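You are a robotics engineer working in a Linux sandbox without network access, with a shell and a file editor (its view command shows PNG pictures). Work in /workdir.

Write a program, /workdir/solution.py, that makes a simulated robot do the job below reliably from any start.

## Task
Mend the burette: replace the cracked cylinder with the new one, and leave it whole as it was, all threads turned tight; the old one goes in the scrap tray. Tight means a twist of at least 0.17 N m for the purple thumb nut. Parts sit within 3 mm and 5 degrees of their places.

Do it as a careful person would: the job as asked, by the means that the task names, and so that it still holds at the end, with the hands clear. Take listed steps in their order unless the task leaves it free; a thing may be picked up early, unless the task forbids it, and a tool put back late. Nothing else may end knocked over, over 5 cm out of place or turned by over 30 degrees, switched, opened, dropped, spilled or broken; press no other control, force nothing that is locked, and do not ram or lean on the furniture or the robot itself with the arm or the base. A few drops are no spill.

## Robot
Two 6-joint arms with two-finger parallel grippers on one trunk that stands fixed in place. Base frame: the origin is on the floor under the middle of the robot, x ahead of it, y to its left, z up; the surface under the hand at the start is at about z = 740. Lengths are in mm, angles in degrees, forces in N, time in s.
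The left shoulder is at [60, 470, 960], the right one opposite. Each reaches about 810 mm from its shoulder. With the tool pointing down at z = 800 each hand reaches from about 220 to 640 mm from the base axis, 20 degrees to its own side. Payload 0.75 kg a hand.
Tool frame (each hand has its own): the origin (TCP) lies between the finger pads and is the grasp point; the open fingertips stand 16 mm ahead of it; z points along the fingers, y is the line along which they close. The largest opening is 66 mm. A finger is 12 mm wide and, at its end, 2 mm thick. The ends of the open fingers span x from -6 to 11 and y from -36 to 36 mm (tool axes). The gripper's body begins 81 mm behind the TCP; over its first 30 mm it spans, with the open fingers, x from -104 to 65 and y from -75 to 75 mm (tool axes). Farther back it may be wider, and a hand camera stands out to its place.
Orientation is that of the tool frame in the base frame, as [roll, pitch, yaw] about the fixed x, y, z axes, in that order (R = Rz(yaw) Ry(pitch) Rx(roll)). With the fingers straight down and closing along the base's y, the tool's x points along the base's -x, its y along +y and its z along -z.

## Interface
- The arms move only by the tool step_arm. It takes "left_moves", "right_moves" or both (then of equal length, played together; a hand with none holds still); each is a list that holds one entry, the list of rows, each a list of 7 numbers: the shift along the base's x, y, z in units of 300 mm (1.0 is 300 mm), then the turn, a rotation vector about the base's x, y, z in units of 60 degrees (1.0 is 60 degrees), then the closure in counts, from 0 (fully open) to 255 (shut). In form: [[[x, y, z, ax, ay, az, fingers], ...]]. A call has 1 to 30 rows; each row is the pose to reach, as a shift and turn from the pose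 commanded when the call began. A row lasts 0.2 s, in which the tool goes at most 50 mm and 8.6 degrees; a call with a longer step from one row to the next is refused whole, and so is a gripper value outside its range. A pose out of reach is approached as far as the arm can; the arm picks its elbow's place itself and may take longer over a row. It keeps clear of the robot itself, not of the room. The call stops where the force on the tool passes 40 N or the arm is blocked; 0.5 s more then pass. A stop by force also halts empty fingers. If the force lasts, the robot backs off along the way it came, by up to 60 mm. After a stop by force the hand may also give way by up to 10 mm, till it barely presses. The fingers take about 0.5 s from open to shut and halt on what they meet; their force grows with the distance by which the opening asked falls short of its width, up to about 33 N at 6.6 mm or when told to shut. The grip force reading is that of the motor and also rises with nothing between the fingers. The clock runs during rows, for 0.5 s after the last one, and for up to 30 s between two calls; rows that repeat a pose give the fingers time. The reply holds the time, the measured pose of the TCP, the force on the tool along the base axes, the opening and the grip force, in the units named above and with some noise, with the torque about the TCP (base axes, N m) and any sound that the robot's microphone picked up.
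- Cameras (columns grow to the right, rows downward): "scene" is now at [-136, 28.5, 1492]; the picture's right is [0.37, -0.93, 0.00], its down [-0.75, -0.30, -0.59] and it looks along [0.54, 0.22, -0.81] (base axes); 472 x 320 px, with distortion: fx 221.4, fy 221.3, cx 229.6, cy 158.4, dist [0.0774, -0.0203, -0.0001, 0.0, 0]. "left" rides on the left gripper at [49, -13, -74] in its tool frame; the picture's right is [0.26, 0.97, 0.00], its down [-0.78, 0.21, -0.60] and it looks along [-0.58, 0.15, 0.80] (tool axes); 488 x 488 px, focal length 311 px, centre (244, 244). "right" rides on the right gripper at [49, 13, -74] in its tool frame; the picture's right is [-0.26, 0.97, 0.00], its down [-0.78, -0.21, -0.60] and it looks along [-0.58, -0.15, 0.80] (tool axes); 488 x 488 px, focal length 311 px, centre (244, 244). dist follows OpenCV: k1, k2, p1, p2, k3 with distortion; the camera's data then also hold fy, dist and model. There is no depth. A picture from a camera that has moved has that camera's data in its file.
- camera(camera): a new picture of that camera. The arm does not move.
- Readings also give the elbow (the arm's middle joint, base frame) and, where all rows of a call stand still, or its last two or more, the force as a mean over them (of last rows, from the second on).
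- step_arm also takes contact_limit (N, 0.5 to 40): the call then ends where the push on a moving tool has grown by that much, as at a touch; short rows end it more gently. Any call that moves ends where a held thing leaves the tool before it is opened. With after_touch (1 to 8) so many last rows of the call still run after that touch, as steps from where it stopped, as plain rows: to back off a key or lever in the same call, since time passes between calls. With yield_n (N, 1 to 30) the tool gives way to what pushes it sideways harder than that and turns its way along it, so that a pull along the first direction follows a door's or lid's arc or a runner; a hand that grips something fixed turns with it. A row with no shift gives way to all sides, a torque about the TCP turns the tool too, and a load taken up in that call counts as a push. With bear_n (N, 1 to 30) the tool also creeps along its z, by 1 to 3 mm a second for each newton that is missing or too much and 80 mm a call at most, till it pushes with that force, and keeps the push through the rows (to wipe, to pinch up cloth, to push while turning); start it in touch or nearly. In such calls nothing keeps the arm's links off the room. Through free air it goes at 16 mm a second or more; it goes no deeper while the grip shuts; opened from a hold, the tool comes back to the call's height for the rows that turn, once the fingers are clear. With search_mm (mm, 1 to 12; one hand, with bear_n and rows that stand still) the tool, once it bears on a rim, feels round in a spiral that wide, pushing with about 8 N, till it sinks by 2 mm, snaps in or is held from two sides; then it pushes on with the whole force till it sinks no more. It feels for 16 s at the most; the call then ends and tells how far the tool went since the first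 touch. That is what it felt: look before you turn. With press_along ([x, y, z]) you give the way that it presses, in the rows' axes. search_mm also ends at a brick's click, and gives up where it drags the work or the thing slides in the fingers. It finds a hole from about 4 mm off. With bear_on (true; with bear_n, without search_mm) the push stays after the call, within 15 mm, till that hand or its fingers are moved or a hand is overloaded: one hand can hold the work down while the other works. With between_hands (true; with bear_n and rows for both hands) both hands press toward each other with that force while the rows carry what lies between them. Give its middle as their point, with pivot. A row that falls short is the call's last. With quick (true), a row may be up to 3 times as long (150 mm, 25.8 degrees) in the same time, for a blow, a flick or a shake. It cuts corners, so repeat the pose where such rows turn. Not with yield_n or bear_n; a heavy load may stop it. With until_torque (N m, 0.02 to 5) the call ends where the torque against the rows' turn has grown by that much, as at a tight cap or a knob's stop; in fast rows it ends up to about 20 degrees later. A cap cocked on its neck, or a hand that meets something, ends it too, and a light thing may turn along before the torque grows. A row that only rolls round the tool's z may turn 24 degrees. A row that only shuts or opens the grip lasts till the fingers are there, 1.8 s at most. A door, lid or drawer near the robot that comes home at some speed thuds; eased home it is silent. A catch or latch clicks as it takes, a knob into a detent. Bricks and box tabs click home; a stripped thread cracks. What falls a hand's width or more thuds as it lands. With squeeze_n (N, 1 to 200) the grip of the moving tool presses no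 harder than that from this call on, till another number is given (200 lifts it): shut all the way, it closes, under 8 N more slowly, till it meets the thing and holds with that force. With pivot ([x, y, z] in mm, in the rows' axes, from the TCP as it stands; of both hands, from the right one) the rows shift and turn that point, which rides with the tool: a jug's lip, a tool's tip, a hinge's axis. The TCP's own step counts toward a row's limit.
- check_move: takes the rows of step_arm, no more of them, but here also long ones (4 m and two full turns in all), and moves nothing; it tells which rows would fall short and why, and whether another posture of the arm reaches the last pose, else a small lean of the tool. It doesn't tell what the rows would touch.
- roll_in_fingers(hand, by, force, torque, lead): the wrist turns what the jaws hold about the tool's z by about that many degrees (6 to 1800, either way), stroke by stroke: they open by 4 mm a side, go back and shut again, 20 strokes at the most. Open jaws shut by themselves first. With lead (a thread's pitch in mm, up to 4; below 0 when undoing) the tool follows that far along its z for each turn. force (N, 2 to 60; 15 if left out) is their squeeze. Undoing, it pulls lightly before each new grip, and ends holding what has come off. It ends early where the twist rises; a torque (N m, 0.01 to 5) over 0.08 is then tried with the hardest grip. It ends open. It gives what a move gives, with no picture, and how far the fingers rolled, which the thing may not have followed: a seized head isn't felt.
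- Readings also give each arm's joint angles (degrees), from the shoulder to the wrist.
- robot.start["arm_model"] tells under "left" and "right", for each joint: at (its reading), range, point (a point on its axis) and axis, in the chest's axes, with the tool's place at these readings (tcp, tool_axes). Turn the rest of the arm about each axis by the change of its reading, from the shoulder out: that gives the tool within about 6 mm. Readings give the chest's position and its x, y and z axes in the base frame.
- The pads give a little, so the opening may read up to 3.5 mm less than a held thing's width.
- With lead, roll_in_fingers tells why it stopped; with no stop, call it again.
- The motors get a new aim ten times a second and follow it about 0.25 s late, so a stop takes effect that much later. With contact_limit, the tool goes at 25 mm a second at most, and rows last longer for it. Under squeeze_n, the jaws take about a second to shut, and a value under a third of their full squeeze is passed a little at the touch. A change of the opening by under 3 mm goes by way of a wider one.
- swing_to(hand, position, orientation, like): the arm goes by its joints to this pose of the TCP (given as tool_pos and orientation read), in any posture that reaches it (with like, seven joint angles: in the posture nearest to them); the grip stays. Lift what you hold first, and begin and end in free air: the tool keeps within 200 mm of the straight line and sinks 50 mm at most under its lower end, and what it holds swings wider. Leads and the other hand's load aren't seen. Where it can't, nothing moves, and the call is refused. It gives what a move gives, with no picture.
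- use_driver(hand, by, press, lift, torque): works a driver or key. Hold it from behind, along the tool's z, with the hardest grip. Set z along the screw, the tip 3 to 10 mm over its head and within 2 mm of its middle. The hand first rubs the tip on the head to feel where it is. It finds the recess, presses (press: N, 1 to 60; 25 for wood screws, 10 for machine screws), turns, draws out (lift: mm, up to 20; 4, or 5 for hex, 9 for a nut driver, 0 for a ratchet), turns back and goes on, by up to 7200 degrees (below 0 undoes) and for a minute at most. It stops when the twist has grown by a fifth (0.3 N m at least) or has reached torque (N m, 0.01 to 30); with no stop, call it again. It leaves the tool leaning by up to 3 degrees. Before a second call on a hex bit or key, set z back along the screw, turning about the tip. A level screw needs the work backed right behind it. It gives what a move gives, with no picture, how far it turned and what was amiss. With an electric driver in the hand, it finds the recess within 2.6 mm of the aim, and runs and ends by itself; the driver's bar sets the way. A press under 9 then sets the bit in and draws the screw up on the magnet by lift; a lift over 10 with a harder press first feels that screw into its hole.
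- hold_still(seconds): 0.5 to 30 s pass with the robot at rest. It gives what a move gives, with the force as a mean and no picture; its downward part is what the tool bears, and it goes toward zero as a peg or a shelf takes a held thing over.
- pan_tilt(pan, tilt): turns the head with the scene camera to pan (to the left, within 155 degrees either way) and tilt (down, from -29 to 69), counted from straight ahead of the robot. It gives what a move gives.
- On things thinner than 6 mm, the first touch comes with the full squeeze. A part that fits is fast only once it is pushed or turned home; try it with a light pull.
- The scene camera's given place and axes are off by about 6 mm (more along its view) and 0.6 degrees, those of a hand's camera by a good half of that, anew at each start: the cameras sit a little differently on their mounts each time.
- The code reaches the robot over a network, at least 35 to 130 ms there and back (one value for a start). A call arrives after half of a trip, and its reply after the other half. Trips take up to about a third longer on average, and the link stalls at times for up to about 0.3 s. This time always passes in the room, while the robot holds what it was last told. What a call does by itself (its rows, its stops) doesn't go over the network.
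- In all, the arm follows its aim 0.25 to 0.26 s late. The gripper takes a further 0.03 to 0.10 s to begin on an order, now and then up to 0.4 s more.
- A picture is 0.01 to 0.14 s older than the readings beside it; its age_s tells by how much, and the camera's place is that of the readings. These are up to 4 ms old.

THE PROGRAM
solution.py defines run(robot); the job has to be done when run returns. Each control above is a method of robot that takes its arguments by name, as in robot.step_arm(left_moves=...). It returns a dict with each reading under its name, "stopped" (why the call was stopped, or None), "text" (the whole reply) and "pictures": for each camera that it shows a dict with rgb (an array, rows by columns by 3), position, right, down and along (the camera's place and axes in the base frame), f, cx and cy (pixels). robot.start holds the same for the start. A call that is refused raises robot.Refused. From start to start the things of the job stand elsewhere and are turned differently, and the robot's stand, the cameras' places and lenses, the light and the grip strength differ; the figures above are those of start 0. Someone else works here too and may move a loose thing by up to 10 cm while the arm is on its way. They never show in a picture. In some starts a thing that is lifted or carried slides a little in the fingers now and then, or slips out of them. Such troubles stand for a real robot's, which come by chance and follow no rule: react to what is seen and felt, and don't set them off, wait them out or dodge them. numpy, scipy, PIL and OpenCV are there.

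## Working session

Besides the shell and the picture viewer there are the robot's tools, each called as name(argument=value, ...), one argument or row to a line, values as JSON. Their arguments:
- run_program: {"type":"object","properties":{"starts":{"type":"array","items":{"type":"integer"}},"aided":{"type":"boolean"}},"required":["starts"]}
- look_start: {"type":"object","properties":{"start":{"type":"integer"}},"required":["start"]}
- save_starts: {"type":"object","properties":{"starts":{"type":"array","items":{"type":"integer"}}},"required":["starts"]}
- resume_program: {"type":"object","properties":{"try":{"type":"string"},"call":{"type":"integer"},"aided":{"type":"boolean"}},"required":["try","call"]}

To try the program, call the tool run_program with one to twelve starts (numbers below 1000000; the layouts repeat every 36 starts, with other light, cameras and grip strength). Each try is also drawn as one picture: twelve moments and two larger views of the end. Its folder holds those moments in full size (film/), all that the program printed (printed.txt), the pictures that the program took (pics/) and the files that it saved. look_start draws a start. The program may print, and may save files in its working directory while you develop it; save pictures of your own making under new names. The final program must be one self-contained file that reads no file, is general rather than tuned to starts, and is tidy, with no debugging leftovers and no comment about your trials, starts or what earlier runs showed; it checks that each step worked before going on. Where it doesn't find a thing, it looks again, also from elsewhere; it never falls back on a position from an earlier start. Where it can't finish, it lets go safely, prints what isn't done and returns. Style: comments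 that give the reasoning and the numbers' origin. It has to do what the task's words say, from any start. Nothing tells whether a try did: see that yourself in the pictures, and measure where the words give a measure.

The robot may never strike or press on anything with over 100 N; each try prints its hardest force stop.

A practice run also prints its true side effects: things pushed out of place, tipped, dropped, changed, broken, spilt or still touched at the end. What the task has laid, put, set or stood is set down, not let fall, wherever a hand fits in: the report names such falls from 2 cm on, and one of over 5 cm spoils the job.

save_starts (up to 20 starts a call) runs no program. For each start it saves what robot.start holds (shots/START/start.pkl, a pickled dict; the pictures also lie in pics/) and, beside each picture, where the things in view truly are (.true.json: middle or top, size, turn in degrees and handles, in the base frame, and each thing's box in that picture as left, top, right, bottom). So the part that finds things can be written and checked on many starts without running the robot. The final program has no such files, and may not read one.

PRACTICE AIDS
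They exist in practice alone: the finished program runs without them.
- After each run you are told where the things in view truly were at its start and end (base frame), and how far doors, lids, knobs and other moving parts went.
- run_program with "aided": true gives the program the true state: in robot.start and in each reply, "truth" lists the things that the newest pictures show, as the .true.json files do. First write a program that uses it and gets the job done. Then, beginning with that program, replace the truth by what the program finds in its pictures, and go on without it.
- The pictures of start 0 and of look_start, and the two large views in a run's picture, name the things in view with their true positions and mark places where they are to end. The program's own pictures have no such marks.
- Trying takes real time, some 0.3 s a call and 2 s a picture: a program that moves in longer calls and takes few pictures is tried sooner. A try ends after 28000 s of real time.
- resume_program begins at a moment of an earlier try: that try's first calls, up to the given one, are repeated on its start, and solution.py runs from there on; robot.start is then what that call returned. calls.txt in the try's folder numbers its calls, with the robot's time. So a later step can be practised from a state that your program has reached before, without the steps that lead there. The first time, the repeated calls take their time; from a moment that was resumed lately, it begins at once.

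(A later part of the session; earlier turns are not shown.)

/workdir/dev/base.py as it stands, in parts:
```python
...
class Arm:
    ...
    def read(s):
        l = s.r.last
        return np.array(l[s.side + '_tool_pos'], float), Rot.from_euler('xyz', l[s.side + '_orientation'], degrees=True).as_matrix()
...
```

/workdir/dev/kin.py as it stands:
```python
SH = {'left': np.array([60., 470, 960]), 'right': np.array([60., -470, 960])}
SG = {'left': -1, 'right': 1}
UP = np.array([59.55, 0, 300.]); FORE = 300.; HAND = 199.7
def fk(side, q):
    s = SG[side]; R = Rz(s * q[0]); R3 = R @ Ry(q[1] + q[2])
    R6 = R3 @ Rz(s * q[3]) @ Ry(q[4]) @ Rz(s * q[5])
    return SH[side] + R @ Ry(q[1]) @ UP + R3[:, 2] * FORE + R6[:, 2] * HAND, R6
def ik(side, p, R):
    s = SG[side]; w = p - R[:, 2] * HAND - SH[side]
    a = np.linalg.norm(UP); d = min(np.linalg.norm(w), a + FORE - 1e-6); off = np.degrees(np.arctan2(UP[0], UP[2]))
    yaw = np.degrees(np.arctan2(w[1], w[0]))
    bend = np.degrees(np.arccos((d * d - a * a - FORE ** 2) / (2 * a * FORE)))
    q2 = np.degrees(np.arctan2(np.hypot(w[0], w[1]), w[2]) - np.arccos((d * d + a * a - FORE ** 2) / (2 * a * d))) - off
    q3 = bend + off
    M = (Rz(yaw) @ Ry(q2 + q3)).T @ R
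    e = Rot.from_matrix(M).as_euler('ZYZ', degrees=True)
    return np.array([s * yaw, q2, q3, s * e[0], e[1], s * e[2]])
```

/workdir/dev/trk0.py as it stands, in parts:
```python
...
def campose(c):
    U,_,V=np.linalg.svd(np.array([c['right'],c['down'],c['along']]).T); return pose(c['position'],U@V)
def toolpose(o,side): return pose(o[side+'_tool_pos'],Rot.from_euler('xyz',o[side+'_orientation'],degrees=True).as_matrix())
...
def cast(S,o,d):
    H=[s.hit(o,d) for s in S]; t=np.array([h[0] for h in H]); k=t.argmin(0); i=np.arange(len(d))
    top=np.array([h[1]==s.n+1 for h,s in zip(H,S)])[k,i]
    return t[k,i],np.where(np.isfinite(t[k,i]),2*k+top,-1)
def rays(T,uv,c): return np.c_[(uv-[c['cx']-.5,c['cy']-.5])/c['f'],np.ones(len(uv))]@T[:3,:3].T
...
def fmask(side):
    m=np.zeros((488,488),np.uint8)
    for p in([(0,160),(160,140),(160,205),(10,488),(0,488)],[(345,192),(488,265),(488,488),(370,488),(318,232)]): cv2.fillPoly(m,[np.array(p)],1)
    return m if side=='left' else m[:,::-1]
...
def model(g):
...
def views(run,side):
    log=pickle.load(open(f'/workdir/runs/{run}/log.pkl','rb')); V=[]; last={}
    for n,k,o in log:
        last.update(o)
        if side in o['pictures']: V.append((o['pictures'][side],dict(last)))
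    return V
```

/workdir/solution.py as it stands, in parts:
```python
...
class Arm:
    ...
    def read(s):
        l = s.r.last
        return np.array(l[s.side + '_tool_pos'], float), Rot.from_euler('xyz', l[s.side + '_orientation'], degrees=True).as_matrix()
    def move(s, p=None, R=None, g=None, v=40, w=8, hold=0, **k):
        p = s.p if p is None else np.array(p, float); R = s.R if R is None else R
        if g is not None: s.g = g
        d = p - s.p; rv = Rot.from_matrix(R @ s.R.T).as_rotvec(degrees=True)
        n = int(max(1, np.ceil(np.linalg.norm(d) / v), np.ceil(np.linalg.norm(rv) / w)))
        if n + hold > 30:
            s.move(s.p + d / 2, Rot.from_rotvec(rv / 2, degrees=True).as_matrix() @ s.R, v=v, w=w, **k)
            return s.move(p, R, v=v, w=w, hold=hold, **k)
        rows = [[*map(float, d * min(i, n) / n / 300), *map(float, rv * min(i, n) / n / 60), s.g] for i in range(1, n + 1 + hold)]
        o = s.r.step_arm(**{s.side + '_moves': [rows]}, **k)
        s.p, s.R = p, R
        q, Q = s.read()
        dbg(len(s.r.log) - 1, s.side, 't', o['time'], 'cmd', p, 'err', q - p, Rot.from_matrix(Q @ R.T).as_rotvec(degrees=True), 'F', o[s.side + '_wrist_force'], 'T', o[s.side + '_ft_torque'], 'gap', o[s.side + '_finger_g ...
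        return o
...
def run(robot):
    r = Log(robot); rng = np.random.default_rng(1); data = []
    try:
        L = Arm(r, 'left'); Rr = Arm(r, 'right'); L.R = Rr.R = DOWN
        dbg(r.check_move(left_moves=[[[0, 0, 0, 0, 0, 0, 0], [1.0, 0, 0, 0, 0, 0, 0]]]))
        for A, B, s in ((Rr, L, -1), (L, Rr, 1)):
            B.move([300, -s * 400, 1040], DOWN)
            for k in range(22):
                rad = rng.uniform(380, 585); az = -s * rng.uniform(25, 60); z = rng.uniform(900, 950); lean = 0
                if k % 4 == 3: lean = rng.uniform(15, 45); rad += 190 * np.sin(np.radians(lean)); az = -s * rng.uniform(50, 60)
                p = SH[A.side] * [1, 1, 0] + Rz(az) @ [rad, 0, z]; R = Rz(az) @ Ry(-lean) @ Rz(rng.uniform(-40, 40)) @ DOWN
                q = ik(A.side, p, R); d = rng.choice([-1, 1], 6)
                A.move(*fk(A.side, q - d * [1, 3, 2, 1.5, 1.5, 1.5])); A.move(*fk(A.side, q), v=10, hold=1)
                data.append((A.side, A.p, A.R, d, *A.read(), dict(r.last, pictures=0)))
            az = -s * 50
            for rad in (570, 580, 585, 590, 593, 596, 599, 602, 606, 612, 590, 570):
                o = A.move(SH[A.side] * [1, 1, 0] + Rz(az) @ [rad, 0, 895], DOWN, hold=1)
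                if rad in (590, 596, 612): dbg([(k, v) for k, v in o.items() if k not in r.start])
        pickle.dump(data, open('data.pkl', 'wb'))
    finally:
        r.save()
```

```bash
cd /workdir; cat > dev/an10.py <<'E'
exec(open('/workdir/dev/trk0.py').read())
V,G=pickle.load(open('dev/v2.pkl','rb')); S=model(G); st={}; M=fmask('left')
for run,c,o,T in V:
    x=cv2.GaussianBlur(c['rgb'].astype(np.float32),(0,0),1); m=np.log((x[...,0]+1)*(x[...,2]+1)/(x[...,1]+1)**2)/2
    x/=np.median(x[(m<-.09)&(x[...,1]>60)],0); F=np.dstack([x.mean(2),(x[...,0]+x[...,2])/2-x[...,1],(x[...,0]-x[...,2])/2])
    u=np.mgrid[0:488:2,0:488:2].reshape(2,-1).T*1.
    lab=cast(S,T[:3,3],rays(T,u,c))[1].reshape(244,244).T
    for l in np.unique(lab):
        k=cv2.erode(((lab==l)&(M[::2,::2]==0)).astype(np.uint8),np.ones((3,3)))>0
        if k.sum()>3: st.setdefault((S[l//2].name,l%2) if l>=0 else 'bg',[]).append(np.median(F[::2,::2][k],0))
    st.setdefault('finger',[]).append(np.median(F[200:260,20:80].reshape(-1,3),0))
    k=F[...,2]>.4
    if k.sum()>300: st.setdefault('red',[]).append(np.median(F[k],0))
for k,v in st.items(): print(k,len(v),np.median(v,0),np.percentile(v,5,axis=0),np.percentile(v,95,axis=0))
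E
python3 dev/an10.py | sed 's/np.int64//'
```

```text
bg 41 [1.02 0.02 0.  ] [0.95 0.01 0.  ] [1.06 0.03 0.01]
('plate', (1)) 41 [ 1.09  0.18 -0.03] [ 1.03  0.15 -0.04] [ 1.21  0.2  -0.03]
('head', (0)) 41 [ 0.41  0.05 -0.01] [ 0.35  0.04 -0.01] [0.51 0.06 0.  ]
('head', (1)) 39 [0.54 0.08 0.01] [0.48 0.07 0.  ] [0.71 0.1  0.01]
('cyl', (0)) 32 [1.05 0.14 0.02] [0.95 0.12 0.01] [1.19 0.16 0.03]
('tab', (1)) 57 [1.47 0.19 0.05] [1.27 0.15 0.02] [1.81 0.23 0.07]
('post', (0)) 58 [ 0.66  0.11 -0.01] [ 0.59  0.09 -0.02] [0.81 0.12 0.04]
('nut', (1)) 71 [ 1.03  0.44 -0.  ] [ 0.93  0.38 -0.01] [1.14 0.48 0.  ]
finger 41 [0.38 0.05 0.01] [0.33 0.04 0.01] [0.44 0.06 0.02]
red 39 [0.85 0.57 0.55] [0.81 0.46 0.44] [0.97 0.62 0.59]
('knob', (1)) 35 [1.22 0.17 0.05] [0.74 0.14 0.03] [1.52 0.2  0.07]
('lever', (1)) 35 [ 1.01  0.43 -0.  ] [ 0.93  0.38 -0.01] [ 1.11  0.48 -0.  ]
('nut', (0)) 69 [ 0.56  0.28 -0.01] [ 0.44  0.2  -0.02] [ 0.79  0.37 -0.  ]
('plug', (0)) 13 [1.45 0.17 0.04] [1.3  0.15 0.03] [1.59 0.21 0.07]
('lever', (0)) 20 [ 0.54  0.25 -0.01] [ 0.45  0.2  -0.01] [0.64 0.31 0.  ]
('hole', (1)) 29 [0.86 0.12 0.03] [0.31 0.09 0.  ] [1.34 0.17 0.05]
('body', (0)) 3 [1.01 0.1  0.04] [0.97 0.1  0.03] [1.06 0.13 0.05]
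('plate', (0)) 2 [ 0.6   0.09 -0.02] [ 0.58  0.08 -0.03] [ 0.62  0.1  -0.02]
('knob', (0)) 4 [0.44 0.07 0.02] [0.31 0.05 0.01] [0.77 0.13 0.03]
```

```bash
cd /workdir; df -h . | tail -1; mkdir -p dev/src; cat > dev/src/10_geom.py <<'E'
import itertools

import cv2
import numpy as np
from numpy.linalg import inv, norm
from scipy.spatial.transform import Rotation


class Trouble(Exception):
    """A step did not work; the text says what was seen or felt."""


# ---------------------------------------------------------------------------------------------
# Poses: 4 x 4 matrices, in mm and degrees
# ---------------------------------------------------------------------------------------------

def pose(position=(0, 0, 0), rotation=np.eye(3)):
    result = np.eye(4)
    result[:3, :3], result[:3, 3] = rotation, position
    return result


def shift(x=0, y=0, z=0):
    return pose((x, y, z))


def turn(axis, degrees):
    """A turn about "x", "y" or "z"."""
    i, j = {"x": (1, 2), "y": (2, 0), "z": (0, 1)}[axis]
    result = np.eye(4)
    result[i, i] = result[j, j] = np.cos(np.radians(degrees))
    result[j, i] = np.sin(np.radians(degrees))
    result[i, j] = -result[j, i]
    return result


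def from_six(six):
    """The pose of a shift and a rotation vector."""
    return pose(six[:3], Rotation.from_rotvec(six[3:], degrees=True).as_matrix())


def to_six(frame):
    return np.r_[frame[:3, 3], Rotation.from_matrix(frame[:3, :3]).as_rotvec(degrees=True)]


def apply(frame, points):
    return np.asarray(points) @ frame[:3, :3].T + frame[:3, 3]


def between(start, end, part):
    return start @ from_six(part * to_six(inv(start) @ end))


def unit(vectors):
    return vectors / (norm(vectors, axis=-1, keepdims=True) + 1e-12)


def bearing(vector):
    return np.degrees(np.arctan2(vector[1], vector[0]))


def wrap(degrees):
    return (degrees + 180) % 360 - 180


def tilt(frame):
    """The angle of a frame's z axis from straight up."""
    return np.degrees(np.arccos(np.clip(frame[2, 2], -1, 1)))


def grid(*ranges):
    return np.stack(np.meshgrid(*ranges, indexing="ij"), -1).reshape(-1, len(ranges)).astype(float)


DOWN = turn("y", 180)  # fingers down, the hand camera on the robot's side of them

E
cat > dev/src/20_shapes.py <<'E'

# ---------------------------------------------------------------------------------------------
# Shapes of the parts, measured in close pictures from several sides
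# ---------------------------------------------------------------------------------------------

# Colours as View gives them (brightness, magenta, warmth; the bare table is 1, 0, 0), for a
# solid's sides and for its top.
BARE = (1.0, 0.03, 0.0)
SLATE = ((0.6, 0.22, -0.04), (1.1, 0.45, -0.06))
BLACK = ((0.41, 0.13, -0.02), (0.54, 0.2, 0.02))
STEEL = ((0.66, 0.27, 0.0), (1.2, 0.42, 0.1))
WHITE = ((1.15, 0.35, 0.08), (1.5, 0.48, 0.1))
PURPLE = ((0.56, 0.7, -0.02), (1.03, 1.1, 0.0))
SHADE = ((0.3, 0.2, 0.0), (0.3, 0.2, 0.0))
GLASS = ((1.22, 0.25, 0.04), (1.4, 0.35, 0.06))
BORE = (GLASS[0], GLASS[0])

TABLE = 740.0         # the table top in the base frame; the heights below count from it
DECK = 28.0           # where the cylinder's foot sits on the burette
SEAT = 88.0           # the underside of the valve head
STUD_Y = 44.0         # the studs stand this far to either side of the piston
STUD_TOP = 114.0
PISTON_TOP = 58.0
HEAD_HEIGHT = 15.0
NUT_RADIUS, NUT_HEIGHT = 12.5, 15.0
TUBE_RADIUS, TUBE_HEIGHT = 15.0, 60.0


class Solid:
    """A convex body between two level polygons. Without colours it only hides other bodies."""

    def __init__(self, lower, upper, low, high, colours, smooth=False):
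        count = len(lower)
        lower, upper = np.c_[lower, np.full(count, low)], np.c_[upper, np.full(count, high)]
        this = np.arange(count)
        after = (this + 1) % count
        self.colours, self.corners = colours, np.vstack([lower, upper])
        # Faces: the sides, then the bottom, then the top.
        normals = unit(np.vstack([np.cross(lower[after] - lower, upper - lower), (0, 0, 1), (0, 0, 1)]))
        on_face = np.vstack([lower, lower[0], upper[0]])
        self.normals = normals * np.sign(((on_face - self.corners.mean(0)) * normals).sum(1))[:, None]
        self.offsets = (self.normals * on_face).sum(1)
        self.edge_from = np.vstack([lower, upper, lower])
        self.edge_to = np.vstack([lower[after], upper[after], upper])
        self.edge_faces = np.c_[np.tile(this, 3), np.r_[[count] * count, [count + 1] * count, (this - 1) % count]]
        self.edge_sharp = np.r_[[True] * (2 * count), [not smooth] * count]

    def hit(self, origin, rays):
        """How far along each ray it enters the body (inf for never), and whether by the top."""
        slope = rays @ self.normals.T + 1e-12
        reach = (self.offsets - self.normals @ origin) / slope
        entries = np.where(slope < 0, reach, -np.inf)
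        entry, leave = entries.max(1), np.where(slope > 0, reach, np.inf).min(1)
        return np.where((0 < entry) & (entry < leave), entry, np.inf), entries[:, -1] == entry


def prism(outline, low, high, colours):
    return Solid(outline, outline, low, high, colours)


def block(half_x, half_y, low, high, colours, y=0):
    return prism(np.array([(1, 1), (-1, 1), (-1, -1), (1, -1)]) * (half_x, half_y) + (0, y), low, high, colours)


def rod(radius, low, high, colours, y=0, top_radius=None):
    angles = np.linspace(0, 2 * np.pi, 32 if radius > 8 else 16, endpoint=False)
    ring = np.c_[np.cos(angles), np.sin(angles)]
    return Solid(ring * radius + (0, y), ring * (top_radius or radius) + (0, y), low, high, colours, smooth=True)


# Each shape has its origin in the middle of its underside; the studs lie along y.
BASE_SHAPE = [block(55.9, 63, 20.7, 26.9, SLATE), block(54.7, 61.8, 5, 20.7, WHITE),
              block(11.8, 82, 0, 2.9, WHITE), rod(11, 27, PISTON_TOP, None)]
for stud_y in (-STUD_Y, STUD_Y):
    BASE_SHAPE += [rod(6.4, 26.9, SEAT - 1, STEEL, stud_y), rod(3, SEAT - 1, STUD_TOP, None, stud_y)]
HEAD_OUTLINE = np.array([(18, 50.6), (12.6, 56), (-12.6, 56), (-18, 50.6)])
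HEAD_SHAPE = [prism(np.vstack([HEAD_OUTLINE, -HEAD_OUTLINE]), 0, HEAD_HEIGHT, BLACK), rod(9.1, 15, 19.6, STEEL),
              block(11.5, 3.2, 19.6, 26.2, PURPLE), block(21, 5, 2, 13, None)]
NUT_SHAPE = [rod(NUT_RADIUS + 0.04, 4.1, NUT_HEIGHT, PURPLE), rod(3.1, 14, NUT_HEIGHT + 0.01, SHADE)]
TUBE_SHAPE = [rod(TUBE_RADIUS, 0, TUBE_HEIGHT, GLASS), rod(11.5, 59, TUBE_HEIGHT + 0.01, BORE)]

E
cat > dev/src/30_view.py <<'E'

# ---------------------------------------------------------------------------------------------
# Seeing
# ---------------------------------------------------------------------------------------------

class View:
    """A picture with the best guess of its camera's pose, and its colours relative to the table."""

    def __init__(self, picture, camera=None):
        if camera is None:
            axes = np.column_stack([picture["right"], picture["down"], picture["along"]])
            camera = pose(picture["position"], Rotation.from_matrix(axes).as_matrix())
        self.camera, self.focal = camera, picture["f"]
        self.centre = np.array([picture["cx"], picture["cy"]]) - 0.5
        self.bend = picture["dist"][:2] if "dist" in picture else (0, 0)
        rgb = cv2.GaussianBlur(np.asarray(picture["rgb"], np.float32), (0, 0), 0.8) + 1
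        # The table is the only large green thing, so it takes out brightness and colour cast.
        green = (rgb[..., 0] * rgb[..., 2] < 0.84 * rgb[..., 1] ** 2) & (rgb[..., 1] > 60)
        rgb /= np.median(rgb[green], 0) if green.sum() > 500 else np.array([118, 140, 124])
        red, green, blue = np.moveaxis(rgb, 2, 0)
        self.colour = np.dstack([rgb.mean(2), 2.5 * ((red + blue) / 2 - green), red - blue])
        self.open = np.zeros(red.shape, np.float32)  # 1 where neither frame nor finger is in the way
        self.open[4:-4, 4:-4] = 1
        self.rgb = picture["rgb"]  #D

    def project(self, points, camera=None):
        local = apply(inv(self.camera if camera is None else camera), points)
        flat = local[..., :2] / np.maximum(local[..., 2:], 1)
        square = np.minimum((flat ** 2).sum(-1, keepdims=True), 3)
        return flat * (1 + self.bend[0] * square + self.bend[1] * square ** 2) * self.focal + self.centre

    def rays(self, pixels):
        flat = bent = (np.asarray(pixels) - self.centre) / self.focal
        for _ in range(4):
            square = (flat ** 2).sum(-1, keepdims=True)
            flat = bent / (1 + self.bend[0] * square + self.bend[1] * square ** 2)
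        return np.c_[flat, np.ones(len(flat))] @ self.camera[:3, :3].T

    def on_level(self, pixels, height):
        rays, origin = self.rays(pixels), self.camera[:3, 3]
        return origin + rays * ((height - origin[2]) / np.minimum(rays[:, 2:], -1e-3))

    @staticmethod
    def sample(image, pixels):
        """Values between the pixels, 0 outside; OpenCV wants the places as a table under 32768 long."""
        flat = np.clip(pixels, -99, 9999).reshape(-1, 2).astype(np.float32)
        table = np.pad(flat, ((0, 1024 - len(flat) % 1024), (0, 0))).reshape(-1, 1024, 2)
        values = cv2.remap(image, table, None, cv2.INTER_LINEAR)
        return values.reshape(table.size // 2, -1)[:len(flat)].reshape(pixels.shape[:-1] + image.shape[2:])

    def sees(self, pixels):
        return self.sample(self.open, pixels) > 0.99

    def trace(self, bodies, rays):
        """What each ray meets first among (shape, pose) pairs: how far off, and its colour."""
        nearest, colour = np.full(len(rays), np.inf), np.tile(BARE, (len(rays), 1))
        for shape, frame in bodies:
            origin, local = apply(inv(frame), self.camera[:3, 3]), rays @ frame[:3, :3]
            for solid in shape:
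                reach, top = solid.hit(origin, local)
                first = reach < nearest
                nearest[first] = reach[first]
                colour[first] = np.array(solid.colours)[top[first] * 1] if solid.colours else np.nan
        return nearest, colour

    def outline(self, bodies, others=(), spacing=3.0):
        """Points on the bodies' visible edges, the way across each edge, and the colour step there."""
        origin, points, tangents = self.camera[:3, 3], [], []
        for shape, frame in bodies:
            for solid in (solid for solid in shape if solid.colours):
                facing = (solid.normals @ apply(inv(frame), origin) > solid.offsets)[solid.edge_faces].sum(1)
                shown = (facing == 1) | ((facing == 2) & solid.edge_sharp)
                start, end = apply(frame, solid.edge_from[shown]), apply(frame, solid.edge_to[shown])
                length = np.minimum(norm(self.project(end) - self.project(start), axis=1), 600)
                run = np.r_[0, np.cumsum(length)]
                at = np.arange(spacing / 2, run[-1], spacing)
                edge = np.searchsorted(run, at) - 1
                points.append(start[edge] + (end - start)[edge] * ((at - run[edge]) / length[edge])[:, None])
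                tangents.append(unit(end - start)[edge])
        points, tangents = np.vstack(points), np.vstack(tangents)
        pixels = self.project(points)
        across = unit(self.project(points + 0.1 * tangents) - pixels)[:, ::-1] * (-1, 1)
        # An edge is of use where both sides keep their colour for 3 px, about twice the blur.
        everything = [*bodies, *others]
        sides = [self.trace(everything, self.rays(pixels + across * k))[1] for k in (-3, -0.6, 0.6, 3)]
        step = sides[2] - sides[1]
        keep = ((self.trace(everything, points - origin)[0] > 0.997) & (norm(step, axis=1) > 0.12)
                & (sides[0] == sides[1]).all(1) & (sides[2] == sides[3]).all(1))
        return points[keep], across[keep], step[keep]

    def edges(self, pixels, across, step, reach):
        """Where a colour step like the expected one lies within reach (px), and a weight for each."""
        places = np.arange(-reach - 1.5, reach + 1.51, 0.5)
        line = pixels[:, None] + across[:, None] * places[:, None]
        along = across[:, None, ::-1] * (-1, 1)
        profile = sum(self.sample(self.colour, line + along * k) for k in (-1.5, 0, 1.5)) / 3
        rise, places = ((profile[:, 4:] - profile[:, :-4]) * unit(step)[:, None]).sum(2), places[2:-2]
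        before, here, after = rise[:, :-2], rise[:, 1:-1], rise[:, 2:]
        # Over 2 px a blurred edge rises by a third of its step; more than that is no better.
        full = norm(step, axis=1) / 3
        worth = np.minimum(here, full[:, None]) * (here >= before) * (here > after) * self.sees(line[:, 3:-3])
        best = np.arange(len(pixels)), (worth * np.exp(-0.5 * (places[1:-1] / reach) ** 2)).argmax(1)
        peak = 0.25 * (before[best] - after[best]) / np.minimum(before[best] - 2 * here[best] + after[best], -1e-6)
        weight = (worth[best] > np.maximum(0.35 * full, 0.025)) * np.minimum(here[best] / 0.12, 1)
        return pixels + across * (places[1:-1][best[1]] + np.clip(peak, -0.5, 0.5))[:, None], weight

    def best_shift(self, pixels, across, step, reach):
        """The shift in the picture (px) at which the edges agree best, and how well they do."""
        stride = max(1.5, reach / 16)
        blurred = cv2.GaussianBlur(self.colour, (0, 0), 0.6 * stride)
        some = slice(None, None, len(pixels) // 150 + 1)
        shifts = grid(*[np.arange(-16, 17) * stride] * 2)
        shifts = shifts[norm(shifts, axis=1) <= reach]
        places, half = pixels[some] + shifts[:, None], across[some] * (stride + 0.5)
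        rise = self.sample(blurred, places + half) - self.sample(blurred, places - half)
        agreement = 2 * (rise * step[some]).sum(2) / ((rise ** 2).sum(2) / 0.7 + 0.7 * (step[some] ** 2).sum(1))
        seen = self.sees(places + half) & self.sees(places - half)
        score = ((np.maximum(agreement, 0) ** 2 - 0.1) * seen).mean(1) * (1 - 0.2 * (shifts ** 2).sum(1) / reach ** 2)
        return shifts[score.argmax()], score.max()

    def fit(self, bodies, anchor, spread, others=(), reach=12):
        """Move the bodies as one until their edges lie on the picture's.

        The move is a shift and turn in the anchor's frame, expected within the covariance
        `spread`. Gives that move, its covariance, and the share and number of the edge points in
        sight that were then found within a pixel.
        """
        def moving(six):
            return anchor @ from_six(six) @ inv(anchor)

        def outline(six):
            points, across, step = self.outline([(shape, moving(six) @ frame) for shape, frame in bodies], others)
            return apply(inv(moving(six)), points), across, step

        def settle(six, points, across, found, weight, tolerance):
            def misses(six):
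                return ((self.project(apply(moving(six), points)) - found) * across).sum(1)
            for _ in range(4):
                miss = misses(six)
                slopes = np.column_stack([misses(six + 0.01 * axis) - miss for axis in np.eye(6)]) / 0.01
                weighted = slopes.T * weight / (1 + (miss / tolerance) ** 2)
                covariance = inv(weighted @ slopes + inv(spread))
                six = six - covariance @ (weighted @ miss + inv(spread) @ six)
            return six, covariance, misses(six)

        six = np.zeros(6)
        points, across, step = outline(six)
        if len(points) < 12:
            return six, spread, 0, 0
        pixels = self.project(points)
        found = pixels + self.best_shift(pixels, across, step, reach)[0]
        six = settle(six, points, across, found, self.sees(found), np.inf)[0]
        for reaches in ((8, 6), (5, 3), (2, 1.5))[reach <= 20:]:
            points, across, step = outline(six)
            if len(points) < 12:
                return six, spread, 0, 0
            for near in reaches:
                found, weight = self.edges(self.project(apply(moving(six), points)), across, step, near)
                six, covariance, miss = settle(six, points, across, found, weight, near / 3)
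        good = int(((weight > 0) & (abs(miss) < 1)).sum())
        self.drawn = getattr(self, "drawn", []) + [(self.project(apply(moving(six), points)), (weight > 0) & (abs(miss) < 1))]  #D
        return six, covariance, good / max(1, self.sees(self.project(apply(moving(six), points))).sum()), good

E
cat > dev/src/40_arm.py <<'E'

# ---------------------------------------------------------------------------------------------
# The arms
# ---------------------------------------------------------------------------------------------

# Upper arm, forearm and wrist-to-TCP lengths, and the upper arm's crank, from the arm model.
LINKS = np.array([305.85, 300.0, 199.7])
CRANK = 11.23
# A joint stays put till its aim is this many degrees away (half the gap between slow sweeps up
# and down): its friction over its stiffness.
SLACK = np.array([0.15, 1.05, 0.42, 0.2, 0.25, 0.22])
# How far the true arm may differ from its readings: shift and turn of the whole arm, the joints'
# zeros, the give of shoulder and elbow under gravity, and the links' lengths.
ERROR_SPREAD = np.r_[15, 15, 6, 0.4, 0.4, 3, 2, 2, 2, 4, 4, 3, 0.6, 0.6, 2, 2, 2]
OPEN = 66.0
FINGERTIP = 16.0
# A finger's outline as the hand camera sees it, in the tool frame with y counted from the pad:
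# far inner edge, tip, near outer edge, then its foot. Triangulated from pictures at three openings.
FINGER = np.array([(-28.2, 7.2, -55), (-2.2, 0, 16), (7.64, 0, 16), (7.64, 2.03, 16),
                   (17.3, 23.2, -32.5), (17.3, 60, -32.5), (-28.2, 60, -55)])


def finger(gap, side):
    return (FINGER + (0, gap / 2, 0)) * (1, side, 1)


class Arm:
    """One arm, moved in true coordinates.

    The readings are off by millimetres and degrees, so a Kalman filter learns their errors from
    every look at the burette. Friction is overcome by aiming each joint past its goal by its slack.
    """

    def __init__(self, robot, readings, side):
        self.robot, self.readings, self.side = robot, readings, side
        self.mirror = -1 if side == "left" else 1
        self.shoulder = np.array([60.0, -470.0 * self.mirror, 960.0])
        self.errors, self.doubt = np.zeros(len(ERROR_SPREAD)), np.diag(ERROR_SPREAD ** 2)
        self.mount = inv(self.read_pose()) @ View(robot.start["pictures"][side]).camera
        self.slack = SLACK.copy()
        self.asked_gap = OPEN
        self.forget_aim()

    # -- kinematics

    def forward(self, joints, links=LINKS):
        waist, shoulder, elbow, twist, wrist, roll = joints
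        return (pose(self.shoulder) @ turn("z", self.mirror * waist) @ turn("y", shoulder + CRANK) @ shift(z=links[0])
                @ turn("y", elbow - CRANK) @ shift(z=links[1]) @ turn("z", self.mirror * twist) @ turn("y", wrist)
                @ turn("z", self.mirror * roll) @ shift(z=links[2]))

    def backward(self, tool, links=LINKS):
        """Joint angles for a pose, elbow up; the arm is left straight where it can't reach."""
        upper, fore, hand = links
        wrist = apply(tool, (0, 0, -hand)) - self.shoulder
        bend = np.arccos(np.clip((wrist @ wrist - upper ** 2 - fore ** 2) / (2 * upper * fore), -1, 1))
        slant = np.arctan2(norm(wrist[:2]), wrist[2]) - np.arctan2(fore * np.sin(bend), upper + fore * np.cos(bend))
        slant, bend = np.degrees([slant, bend])
        rest = inv(turn("z", bearing(wrist)) @ turn("y", slant + bend)) @ tool
        return np.array([self.mirror * bearing(wrist), slant - CRANK, bend + CRANK, self.mirror * bearing(rest[:, 2]),
                         tilt(rest), self.mirror * bearing(rest[2] * (-1, 1, 0, 0))])

    @staticmethod
    def leverage(joints):
        """How level upper arm, forearm and hand lie: their weights' pull goes with it."""
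        return np.sin(np.radians([joints[1] + CRANK, joints[1] + joints[2], joints[1] + joints[2] + joints[4]]))

    def sag(self, joints):
        """How far the joints hang below their aims; fitted to readings all over the workspace."""
        return np.array([(0, 0, 0), (1.2, 0.25, 0.25), (0, 0.5, 0), (0, 0, 0), (0, 0, 0.4), (0, 0, 0)]) @ self.leverage(joints)

    def joint_errors(self, joints, errors):
        upper, fore, _ = self.leverage(joints)
        return errors[6:12] + (0, errors[12] * upper, errors[13] * fore, 0, 0, 0)

    @staticmethod
    def stand(errors):
        """The error of the whole arm's place, with its turn about the middle of the workspace."""
        middle = shift(450, 0, 800)
        return middle @ from_six(errors[:6]) @ inv(middle)

    def true_pose(self, joints, errors):
        return self.stand(errors) @ self.forward(joints + self.joint_errors(joints, errors), LINKS + errors[14:17])

    def solve(self, tool):
        """The readings at which the tool truly has this pose."""
        true = joints = self.backward(inv(self.stand(self.errors)) @ tool, LINKS + self.errors[14:17])
        for _ in range(2):
            joints = true - self.joint_errors(joints, self.errors)
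        return joints

    def reaches(self, tool, bend=14):
        """Whether the pose leaves the elbow bent that much and the wrist away from its stops."""
        joints = self.solve(tool)
        elbow = min(joints[2], joints[2] + self.joint_errors(joints, self.errors)[2])
        return elbow > CRANK + bend and joints[1] < 68 and abs(joints[3]) < 100 and 12 < joints[4] < 122 and abs(joints[5]) < 170

    # -- readings

    def call(self, control, **arguments):
        reply = getattr(self.robot, control)(**arguments)
        self.readings.update(reply)
        return reply

    def read_pose(self):
        angles = self.readings[self.side + "_orientation"]
        return pose(self.readings[self.side + "_tool_pos"], Rotation.from_euler("xyz", angles, degrees=True).as_matrix())

    @property
    def joints(self):
        """From the pose, which is read more finely than the angles, unless the elbow is too straight for that."""
        read = np.delete(self.readings[self.side + "_joint angles"], 2)
        return self.backward(self.read_pose()) if read[2] > CRANK + 6 and read[4] > 5 else read

    @property
    def tool(self):
        return self.true_pose(self.joints, self.errors)

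    @property
    def gap(self):
        return self.readings[self.side + "_finger_gap"]

    # -- the hand camera

    def look(self):
        view = View(self.call("camera", camera=self.side)["pictures"][self.side], self.tool @ self.mount)
        for side in (-1, 1):
            outline = view.project(finger(self.gap, side), self.mount).astype(np.int32)
            cv2.fillPoly(view.open, [outline], 0)
            cv2.polylines(view.open, [outline], True, 0, 11)
        keep_view(self, view)  #D
        return view

    def calibrate_camera(self):
        """Find how the camera sits on the hand from the fingers' edges at two openings."""
        shots = []
        for gap in (20, OPEN):
            self.grip(gap)
            view = View(self.call("camera", camera=self.side)["pictures"][self.side], self.mount)
            points, across = [], []
            for side, (first, count) in itertools.product((-1, 1), ((0, 50), (1, 16), (3, 40))):
                start, end = finger(self.gap, side)[first:first + 2]
                points.append(start + np.linspace(0.12, 0.88, count)[:, None] * (end - start))
                across.append(np.tile(unit(view.project(end) - view.project(start))[::-1] * (side, -side), (count, 1)))
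            shots.append((view, np.vstack(points), np.vstack(across)))
        firmness = np.diag(1 / np.array([3, 3, 3, 0.35, 0.35, 0.35]) ** 2) * 0.3
        six, best = np.zeros(6), 0
        for reach in (30, 20, 12, 6, 3, 2):
            found = [view.edges(view.project(points, self.mount @ from_six(six)), across,
                                np.tile((0.65, 0, 0), (len(points), 1)), reach) for view, points, across in shots]
            weight = np.concatenate([weight for _, weight in found])

            def misses(six):
                return np.concatenate([((view.project(points, self.mount @ from_six(six)) - pixels) * across).sum(1)
                                       for (view, points, across), (pixels, _) in zip(shots, found)])
            for _ in range(5):
                miss = misses(six)
                slopes = np.column_stack([misses(six + 0.01 * axis) - miss for axis in np.eye(6)]) / 0.01
                weighted = slopes.T * weight / (1 + (4 * miss / reach) ** 2)
                six -= inv(weighted @ slopes + firmness) @ (weighted @ miss + firmness @ six)
        share = ((abs(miss) < 0.8) & (weight > 0)).mean()
        note("mount", self.side, six, share, (self.mount @ from_six(six))[:3, 3])  #D
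        if share > 0.55:
            self.mount = self.mount @ from_six(six)
        return share > 0.55

    def locate(self, view, bodies, others=()):
        """Correct the arm's errors by where the fixed bodies show in the view. Tells whether they did."""
        joints, tool = self.joints, self.tool
        slopes = np.column_stack([to_six(inv(tool) @ self.true_pose(joints, self.errors + 0.01 * axis))
                                  for axis in np.eye(len(self.errors))]) / 0.01
        spread = slopes @ self.doubt @ slopes.T + np.diag(np.array([0.1, 0.1, 0.1, 0.05, 0.05, 0.05]) ** 2)
        reach = np.clip(22 * np.sqrt(np.trace(spread[3:, 3:])), 12, 110)
        six, covariance, share, count = view.fit(bodies, tool, spread, others, reach)
        note("locate", self.side, "pic", view.number, six, "share %.2f" % share, count, "sd", np.sqrt(np.diag(covariance)))  #D
        if share < 0.6 or count < 60:
            return False
        gain = self.doubt @ slopes.T @ inv(spread)
        self.doubt -= gain @ (spread - covariance) @ gain.T
        seen = tool @ inv(from_six(six))
        self.errors += gain @ to_six(inv(tool) @ seen)
        if norm(six[3:]) > 1:  # too large a step to be linear
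            self.errors += gain @ to_six(inv(self.tool) @ seen)
        view.camera = seen @ self.mount
        view.located = (joints, seen, covariance)  #D
        return True

    # -- moving

    def forget_aim(self):
        """The rows count from the pose last commanded, which isn't told: guess it from the readings."""
        self.aim = self.forward(self.joints - self.sag(self.joints))
        self.lag_doubt = np.array([np.diag([slack, 0.2 * slack + 0.03]) ** 2 for slack in SLACK])

    def send(self, aims, gaps):
        """Command joint aims, a row each, split where a row would be too long. Gives why it stopped, if it did."""
        poses, closures, last = [], [], self.aim
        for aim, gap in zip(aims, gaps):
            end = self.forward(np.maximum(aim, (-175, -104, CRANK + 4, -175, -105, -175)))
            step = to_six(inv(last) @ end)
            roll_only = norm(step[:5]) < 1e-3
            parts = int(max(norm(step[:3]) / 48, norm(step[3:]) / (23.5 if roll_only else 8.4))) + 1
            poses += [between(last, end, (k + 1) / parts) for k in range(parts)]
            closures += [float(np.clip(255 * (1 - gap / 65.5), 0, 255))] * parts
            last = end
        self.asked_gap = gaps[-1]
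        for first in range(0, len(poses), 30):
            rows = [[*((end[:3, 3] - self.aim[:3, 3]) / 300).tolist(), *(to_six(end @ inv(self.aim))[3:] / 60).tolist(), closure]
                    for end, closure in zip(poses[first:first + 30], closures[first:first + 30])]
            reply = self.call("step_arm", **{self.side + "_moves": [rows]})
            self.aim = poses[first + len(rows) - 1]
            if reply["stopped"]:
                self.forget_aim()
                return reply["stopped"]
        return None

    def grip(self, gap):
        """Ask for this opening; the fingers press with 5 N for each mm that they can't close."""
        return self.send([self.backward(self.aim)] * 2, [gap] * 2)

    def follow(self, path, free=True):
        """Lead the joints along a path; free tells that nothing hinders them, so their lag can be learnt."""
        start = self.joints
        ways = np.clip(np.diff([start, *path], axis=0) * len(path) / 0.04, -1, 1)
        # First take up the slack, and at the end let it go again: a joint left under strain creeps.
        goals, ways = [start, *path, path[-1], path[-1]], [ways[0], *ways, ways[-1], 0 * ways[-1]]
        aims = [goal - self.sag(goal) + self.slack * way for goal, way in zip(goals, ways)]
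        stopped = self.send(aims, [self.asked_gap] * len(aims))
        travel = abs(self.joints - start)
        # What the error model leaves out grows with the way gone: about 0.3 mm in 10 degrees.
        self.doubt[:6, :6] += np.diag(np.array([0.1, 0.1, 0.1, 0.02, 0.02, 0.02]) ** 2) * (0.5 + travel[:5].max() + travel[5] / 20)
        if free and not stopped:
            self.learn_lag(self.joints - path[-1], ways[-2], travel[:5].max())
        note("follow", self.side, self.tool[:3, 3], "err", self.tool[:3, 3] - self.true_pose(path[-1], self.errors)[:3, 3], self.joints - path[-1], "F", self.readings[self.side + "_wrist_force"], "gap", self.gap, stopped or "")  #D
        if stopped:
            raise Trouble(f"the {self.side} arm was stopped: {stopped}")

    def learn_lag(self, miss, ways, travel):
        """A miss comes from a wrong idea of the aim or of the slack: a small Kalman filter per joint splits it."""
        aim = self.backward(self.aim)
        for joint in np.flatnonzero(abs(ways) == 1):
            doubt, mix = self.lag_doubt[joint], np.array([1, ways[joint]])
            doubt += np.diag([0.002 + 0.002 * travel, 0.0001 + 0.0001 * travel])
            gain = doubt @ mix / (mix @ doubt @ mix + 0.1 ** 2)
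            doubt -= np.outer(gain, mix @ doubt)
            aim[joint] += gain[0] * miss[joint]
            self.slack[joint] = np.clip(self.slack[joint] - gain[1] * miss[joint], 0.3 * SLACK[joint], 1.7 * SLACK[joint])
        self.aim = self.forward(aim)

    def move(self, *goals, speed=22, free=True):
        """Go in straight lines through true poses, at speed mm a row (5 rows a second)."""
        path, last = [], self.tool
        for goal in goals:
            step = to_six(inv(last) @ goal)
            rows = int(max(norm(step[:3]) / speed, norm(step[3:]) / 6)) + 1
            path += [self.solve(between(last, goal, (k + 1) / rows)) for k in range(rows)]
            last = goal
        self.follow(path, free)

    def settle(self, goal, within=0.5):
        """Move, and correct till the readings are that near the goal."""
        for _ in range(5):
            miss = to_six(inv(self.tool) @ goal)
            if norm(miss[:3] * (1, 1, 0.6)) < within and norm(miss[3:]) < within:
                break
            self.move(goal)

E
cat > dev/hook.py <<'E'

# ---- dev hooks
import pickle, time as _time
np.set_printoptions(precision=2, suppress=True, linewidth=250)
_S = dict(log=[], views=[], t=0, n=0, truth=[], echo=False)
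def note(*a):
    a = [round(float(x), 2) if isinstance(x, (float, np.floating)) else x for x in a]
    if _S['echo']: print(*a); return
    with open('dbg.txt', 'a') as f: print(len(_S['log']), '%.0fs' % _S['t'], *a, file=f)
def keep_view(arm, view):
    view.number = _S['n']
    if _S['views']:
        old = _S['views'][-1]; old.update({k: getattr(old['view'], k, None) for k in ('camera', 'drawn', 'located')}); old['view'] = None
    _S['views'].append(dict(n=_S['n'], call=len(_S['log']), side=arm.side, gap=arm.gap, mount=arm.mount, joints=arm.joints, guess=view.camera, view=view, truth=_S['truth']))
def truth(name):
    return [(t['centre'], t['yaw'], t['tilt']) for t in _S['truth'] if name in t['name'] and 'centre' in t]
class Logged:
    def __init__(s, robot): s.r = robot; s.start = robot.start; s.Refused = robot.Refused
    def __getattr__(s, n):
        f = getattr(s.r, n)
        def g(**k):
            o = f(**k); _S['t'] = o.get('time', _S['t']); _S['truth'] = o.get('truth', []); _S['n'] += len(o.get('pictures', {}))
            _S['log'].append((n, k, {**o, 'text': '', 'pictures': {c: {**p, 'rgb': None} for c, p in o.get('pictures', {}).items()}}))
            odd = {a: b for a, b in o.items() if a not in s.start and 'joints allow' not in a and a not in ('taken', 'truth', 'stops so far') and 'mean force' not in a}
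            if odd or o['stopped']: note('REPLY', n, o['stopped'], odd)
            return o
        return g
_run = run
def run(robot):
    t = _time.time()
    try: _run(Logged(robot))
    finally:
        note('real', _time.time() - t, 'cpu', _time.process_time(), 'pics', _S['n'])
        for old in _S['views'][-1:]: old.update({k: getattr(old['view'], k, None) for k in ('camera', 'drawn', 'located')}); old['view'] = None
        pickle.dump(_S, open('log.pkl', 'wb'))
E
cat > dev/lib.py <<'E'
import glob,re,json
for _f in sorted(glob.glob('/workdir/dev/src/*.py')): exec(compile(open(_f).read(),_f,'exec'))
if 'run' not in globals(): run=None
exec(open('/workdir/dev/hook.py').read()); _S['echo']=True
def shot(s): return pickle.load(open(f'/workdir/shots/{s}/start.pkl','rb'))
def true_things(s): return {t['name']:t for c in('scene','left','right') for t in json.load(open(f'/workdir/shots/{s%36}/pics/000_{c}.true.json'))['things']}
def load(run): return pickle.load(open(f'/workdir/runs/{run}/log.pkl','rb'))
def picfile(run,n): return sorted(f for f in glob.glob(f'/workdir/runs/{run}/pics/*.png') if '/000_' not in f)[n-1]
def picture(f):
    p=json.load(open(f[:-3]+'json')); p['rgb']=cv2.imread(f)[...,::-1].copy(); return p
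def getview(run,n,S=None,key='camera'):
    S=S or load(run); v=[v for v in S['views'] if v['n']==n]
    if not v: return View(picture(picfile(run,n))),None
    v=v[0]; view=View(picture(picfile(run,n)),v[key]); view.number=n
    for side in(-1,1):
        o=view.project(finger(v['gap'],side),v['mount']).astype(np.int32); cv2.fillPoly(view.open,[o],0); cv2.polylines(view.open,[o],True,0,11)
    return view,v
def render(view,drawn=None,sc=1,mask=True):
    im=cv2.resize(view.rgb[...,::-1],None,fx=sc,fy=sc,interpolation=cv2.INTER_CUBIC)
    for px,ok in (drawn or getattr(view,'drawn',None) or []):
        for u,k in zip(px,ok): cv2.circle(im,tuple(int(x) for x in np.round(np.clip((u+.5)*sc-.5,-9,9999))),0,(0,255,255) if k else (0,0,255),-1)
    cv2.putText(im,str(getattr(view,'number','')),(3,14),0,.5,(0,255,255))
    return im
def sheet(T,n,f='/workdir/dev/m.png'):
    h=max(t.shape[0] for t in T); w=max(t.shape[1] for t in T); T=[np.pad(t,((0,h-t.shape[0]),(0,w-t.shape[1]),(0,0))) for t in T]
    n=min(n,len(T)); T=T+[T[0]*0]*(-len(T)%n); cv2.imwrite(f,np.vstack([np.hstack(T[i:i+n]) for i in range(0,len(T),n)]))
E
cat > dev/show.py <<'E'
# show.py run cols scale n n n ...
import sys; exec(open('/workdir/dev/lib.py').read())
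r,cols,sc,*ns=sys.argv[1:]; S=load(r); T=[]
for n in ns:
    view,v=getview(r,int(n),S); T.append(render(view,v and v['drawn'],float(sc)))
sheet(T,int(cols))
E
cat > dev/e5.py <<'E'
def run(robot):
    readings = dict(robot.start)
    L, R = Arm(robot, readings, 'left'), Arm(robot, readings, 'right')
    c = [t for t in robot.start['truth'] if t['name'] == 'valve head'][0]['centre']
    B = shift(c[0], c[1], TABLE)
    R.move(shift(300, -330, 1040) @ DOWN)
    L.move(B @ shift(-90, 150, 200) @ DOWN)
    L.calibrate_camera()
    nuts = [(NUT_SHAPE, B @ shift(0, y, SEAT + 15)) for y in (44, -44)]
    bodies = [(BASE_SHAPE, B), (HEAD_SHAPE, B @ shift(z=SEAT))]
    tube = [([rod(15, 0, 60, None)], B @ shift(z=DECK))]
    for yaw, z in ((0, 220), (-60, 170), (60, 170)):
        L.move(B @ turn('z', yaw) @ shift(-30, 0, z) @ DOWN); L.locate(L.look(), bodies + nuts, tube)
    def at(z, yaw=0, y=44): return B @ shift(0, y, z) @ turn('z', yaw) @ DOWN
    def see():
        v = L.look(); L.locate(v, bodies + nuts[1:], tube + nuts[:1])
        six, _, share, n = v.fit(nuts[:1], nuts[0][1], np.diag(np.array([2, 2, 5, 2, 2, .01]) ** 2), bodies, 25)
        nuts[0] = (NUT_SHAPE, nuts[0][1] @ from_six(six))
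        note('nut', to_six(inv(B) @ nuts[0][1]), share, n, 'tool', to_six(inv(B) @ L.tool @ DOWN), L.gap, readings['left_ft_torque'], truth('nut'))
    L.settle(at(145)); see()
    L.grip(42)
    L.settle(at(122)); see()
    L.settle(at(122)); L.grip(21); see()
    for k in range(8):
        o = L.call('roll_in_fingers', hand='left', by=-720, lead=-1, force=25)
        note(o['text'][:0], 'F', o['left_wrist_force'], o['left_joint angles']); see()
        if L.gap < 26: break
E
cat dev/src/*.py dev/e5.py dev/hook.py > solution.py
```

```text
/dev/vda        252G  1.7G   80G   3% /
```

run_program(
  starts=[0],
  aided=true,
)

```text
start 0: the program crashed; ended at 13 s after 8 calls; force stops 0; side effects: none; picture: runs/008_start0/film.png
truly, at the start (base frame, mm): new cylinder middle [361.0, 49.0, 770.0], turned -40.0 degrees; valve head middle [450.0, 170.0, 841.0], turned -90.0 degrees; purple thumb nut middle [450.0, 214.0, 850.0], turned -90.0 degrees; purple thumb nut middle [450.0, 126.0, 850.0], turned -90.0 degrees; cracked cylinder middle [450.0, 170.0, 798.0], turned -90.0 degrees; scrap top [570.0, 68.0, 744.0], turned 89.0 degrees; scrap tray middle [570.0, 68.0, 754.0], turned 89.0 degrees
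truly, at the end (base frame, mm): new cylinder middle [361.0, 49.0, 770.0], turned -40.0 degrees; valve head middle [450.0, 170.0, 841.0], turned -90.0 degrees; purple thumb nut middle [450.0, 214.0, 850.0], turned -90.0 degrees; purple thumb nut middle [450.0, 126.0, 850.0], turned -90.0 degrees; cracked cylinder middle [450.0, 170.0, 798.0], turned -90.0 degrees; scrap top [570.0, 68.0, 744.0], turned 89.0 degrees; scrap tray middle [570.0, 68.0, 754.0], turned 89.0 degrees; burette leaflet middle [767.0, 116.0, 873.0], turned -98.0 degrees
Traceback (most recent call last):
  File "solution.py", line 645, in run
    try: _run(Logged(robot))
         ~~~~^^^^^^^^^^^^^^^
  File "solution.py", line 600, in run
    L.move(B @ turn('z', yaw) @ shift(-30, 0, z) @ DOWN); L.locate(L.look(), bodies + nuts, tube)
                                                          ~~~~~~~~^^^^^^^^^^^^^^^^^^^^^^^^^^^^^^^
  File "solution.py", line 494, in locate
    six, covariance, share, count = view.fit(bodies, tool, spread, others, reach)
                                    ~~~~~~~~^^^^^^^^^^^^^^^^^^^^^^^^^^^^^^^^^^^^^
  File "solution.py", line 310, in fit
    for reaches in ((8, 6), (5, 3), (2, 1.5))[reach <= 20:]:
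                   ~~~~~~~~~~~~~~~~~~~~~~~~~~^^^^^^^^^^^^^^
TypeError: slice indices must be integers or None or have an __index__ method
```

```bash
cd /workdir; cut -c1-330 runs/008_start0/dbg.txt
```

```text
1 4s follow right [ 300.5 -328.8 1040.1] err [0.5 1.2 0.1] [ 0.13  0.25 -0.25  0.05  0.09  0.02] F [-0.1, 0.8, 3.3] gap 66.0 
2 7s follow left [358.1 320.1 939.2] err [-1.9  0.1 -0.8] [ 0.08  0.    0.17  0.1   0.24 -0.06] F [-1.7, 0.8, -2.2] gap 66.0 
6 10s mount left [-1.64  0.57 -0.65  0.17  0.53 -0.12] 0.95 [ 49.23 -13.94 -74.62]
7 13s follow left [420.1 171.2 960.1] err [0.1 1.2 0.1] [-0.03 -0.21  0.31 -0.21 -0.19  0.3 ] F [-4.7, 4.0, -3.7] gap 66.0 
8 13s real 9.88 cpu 0.66 pics 3
```

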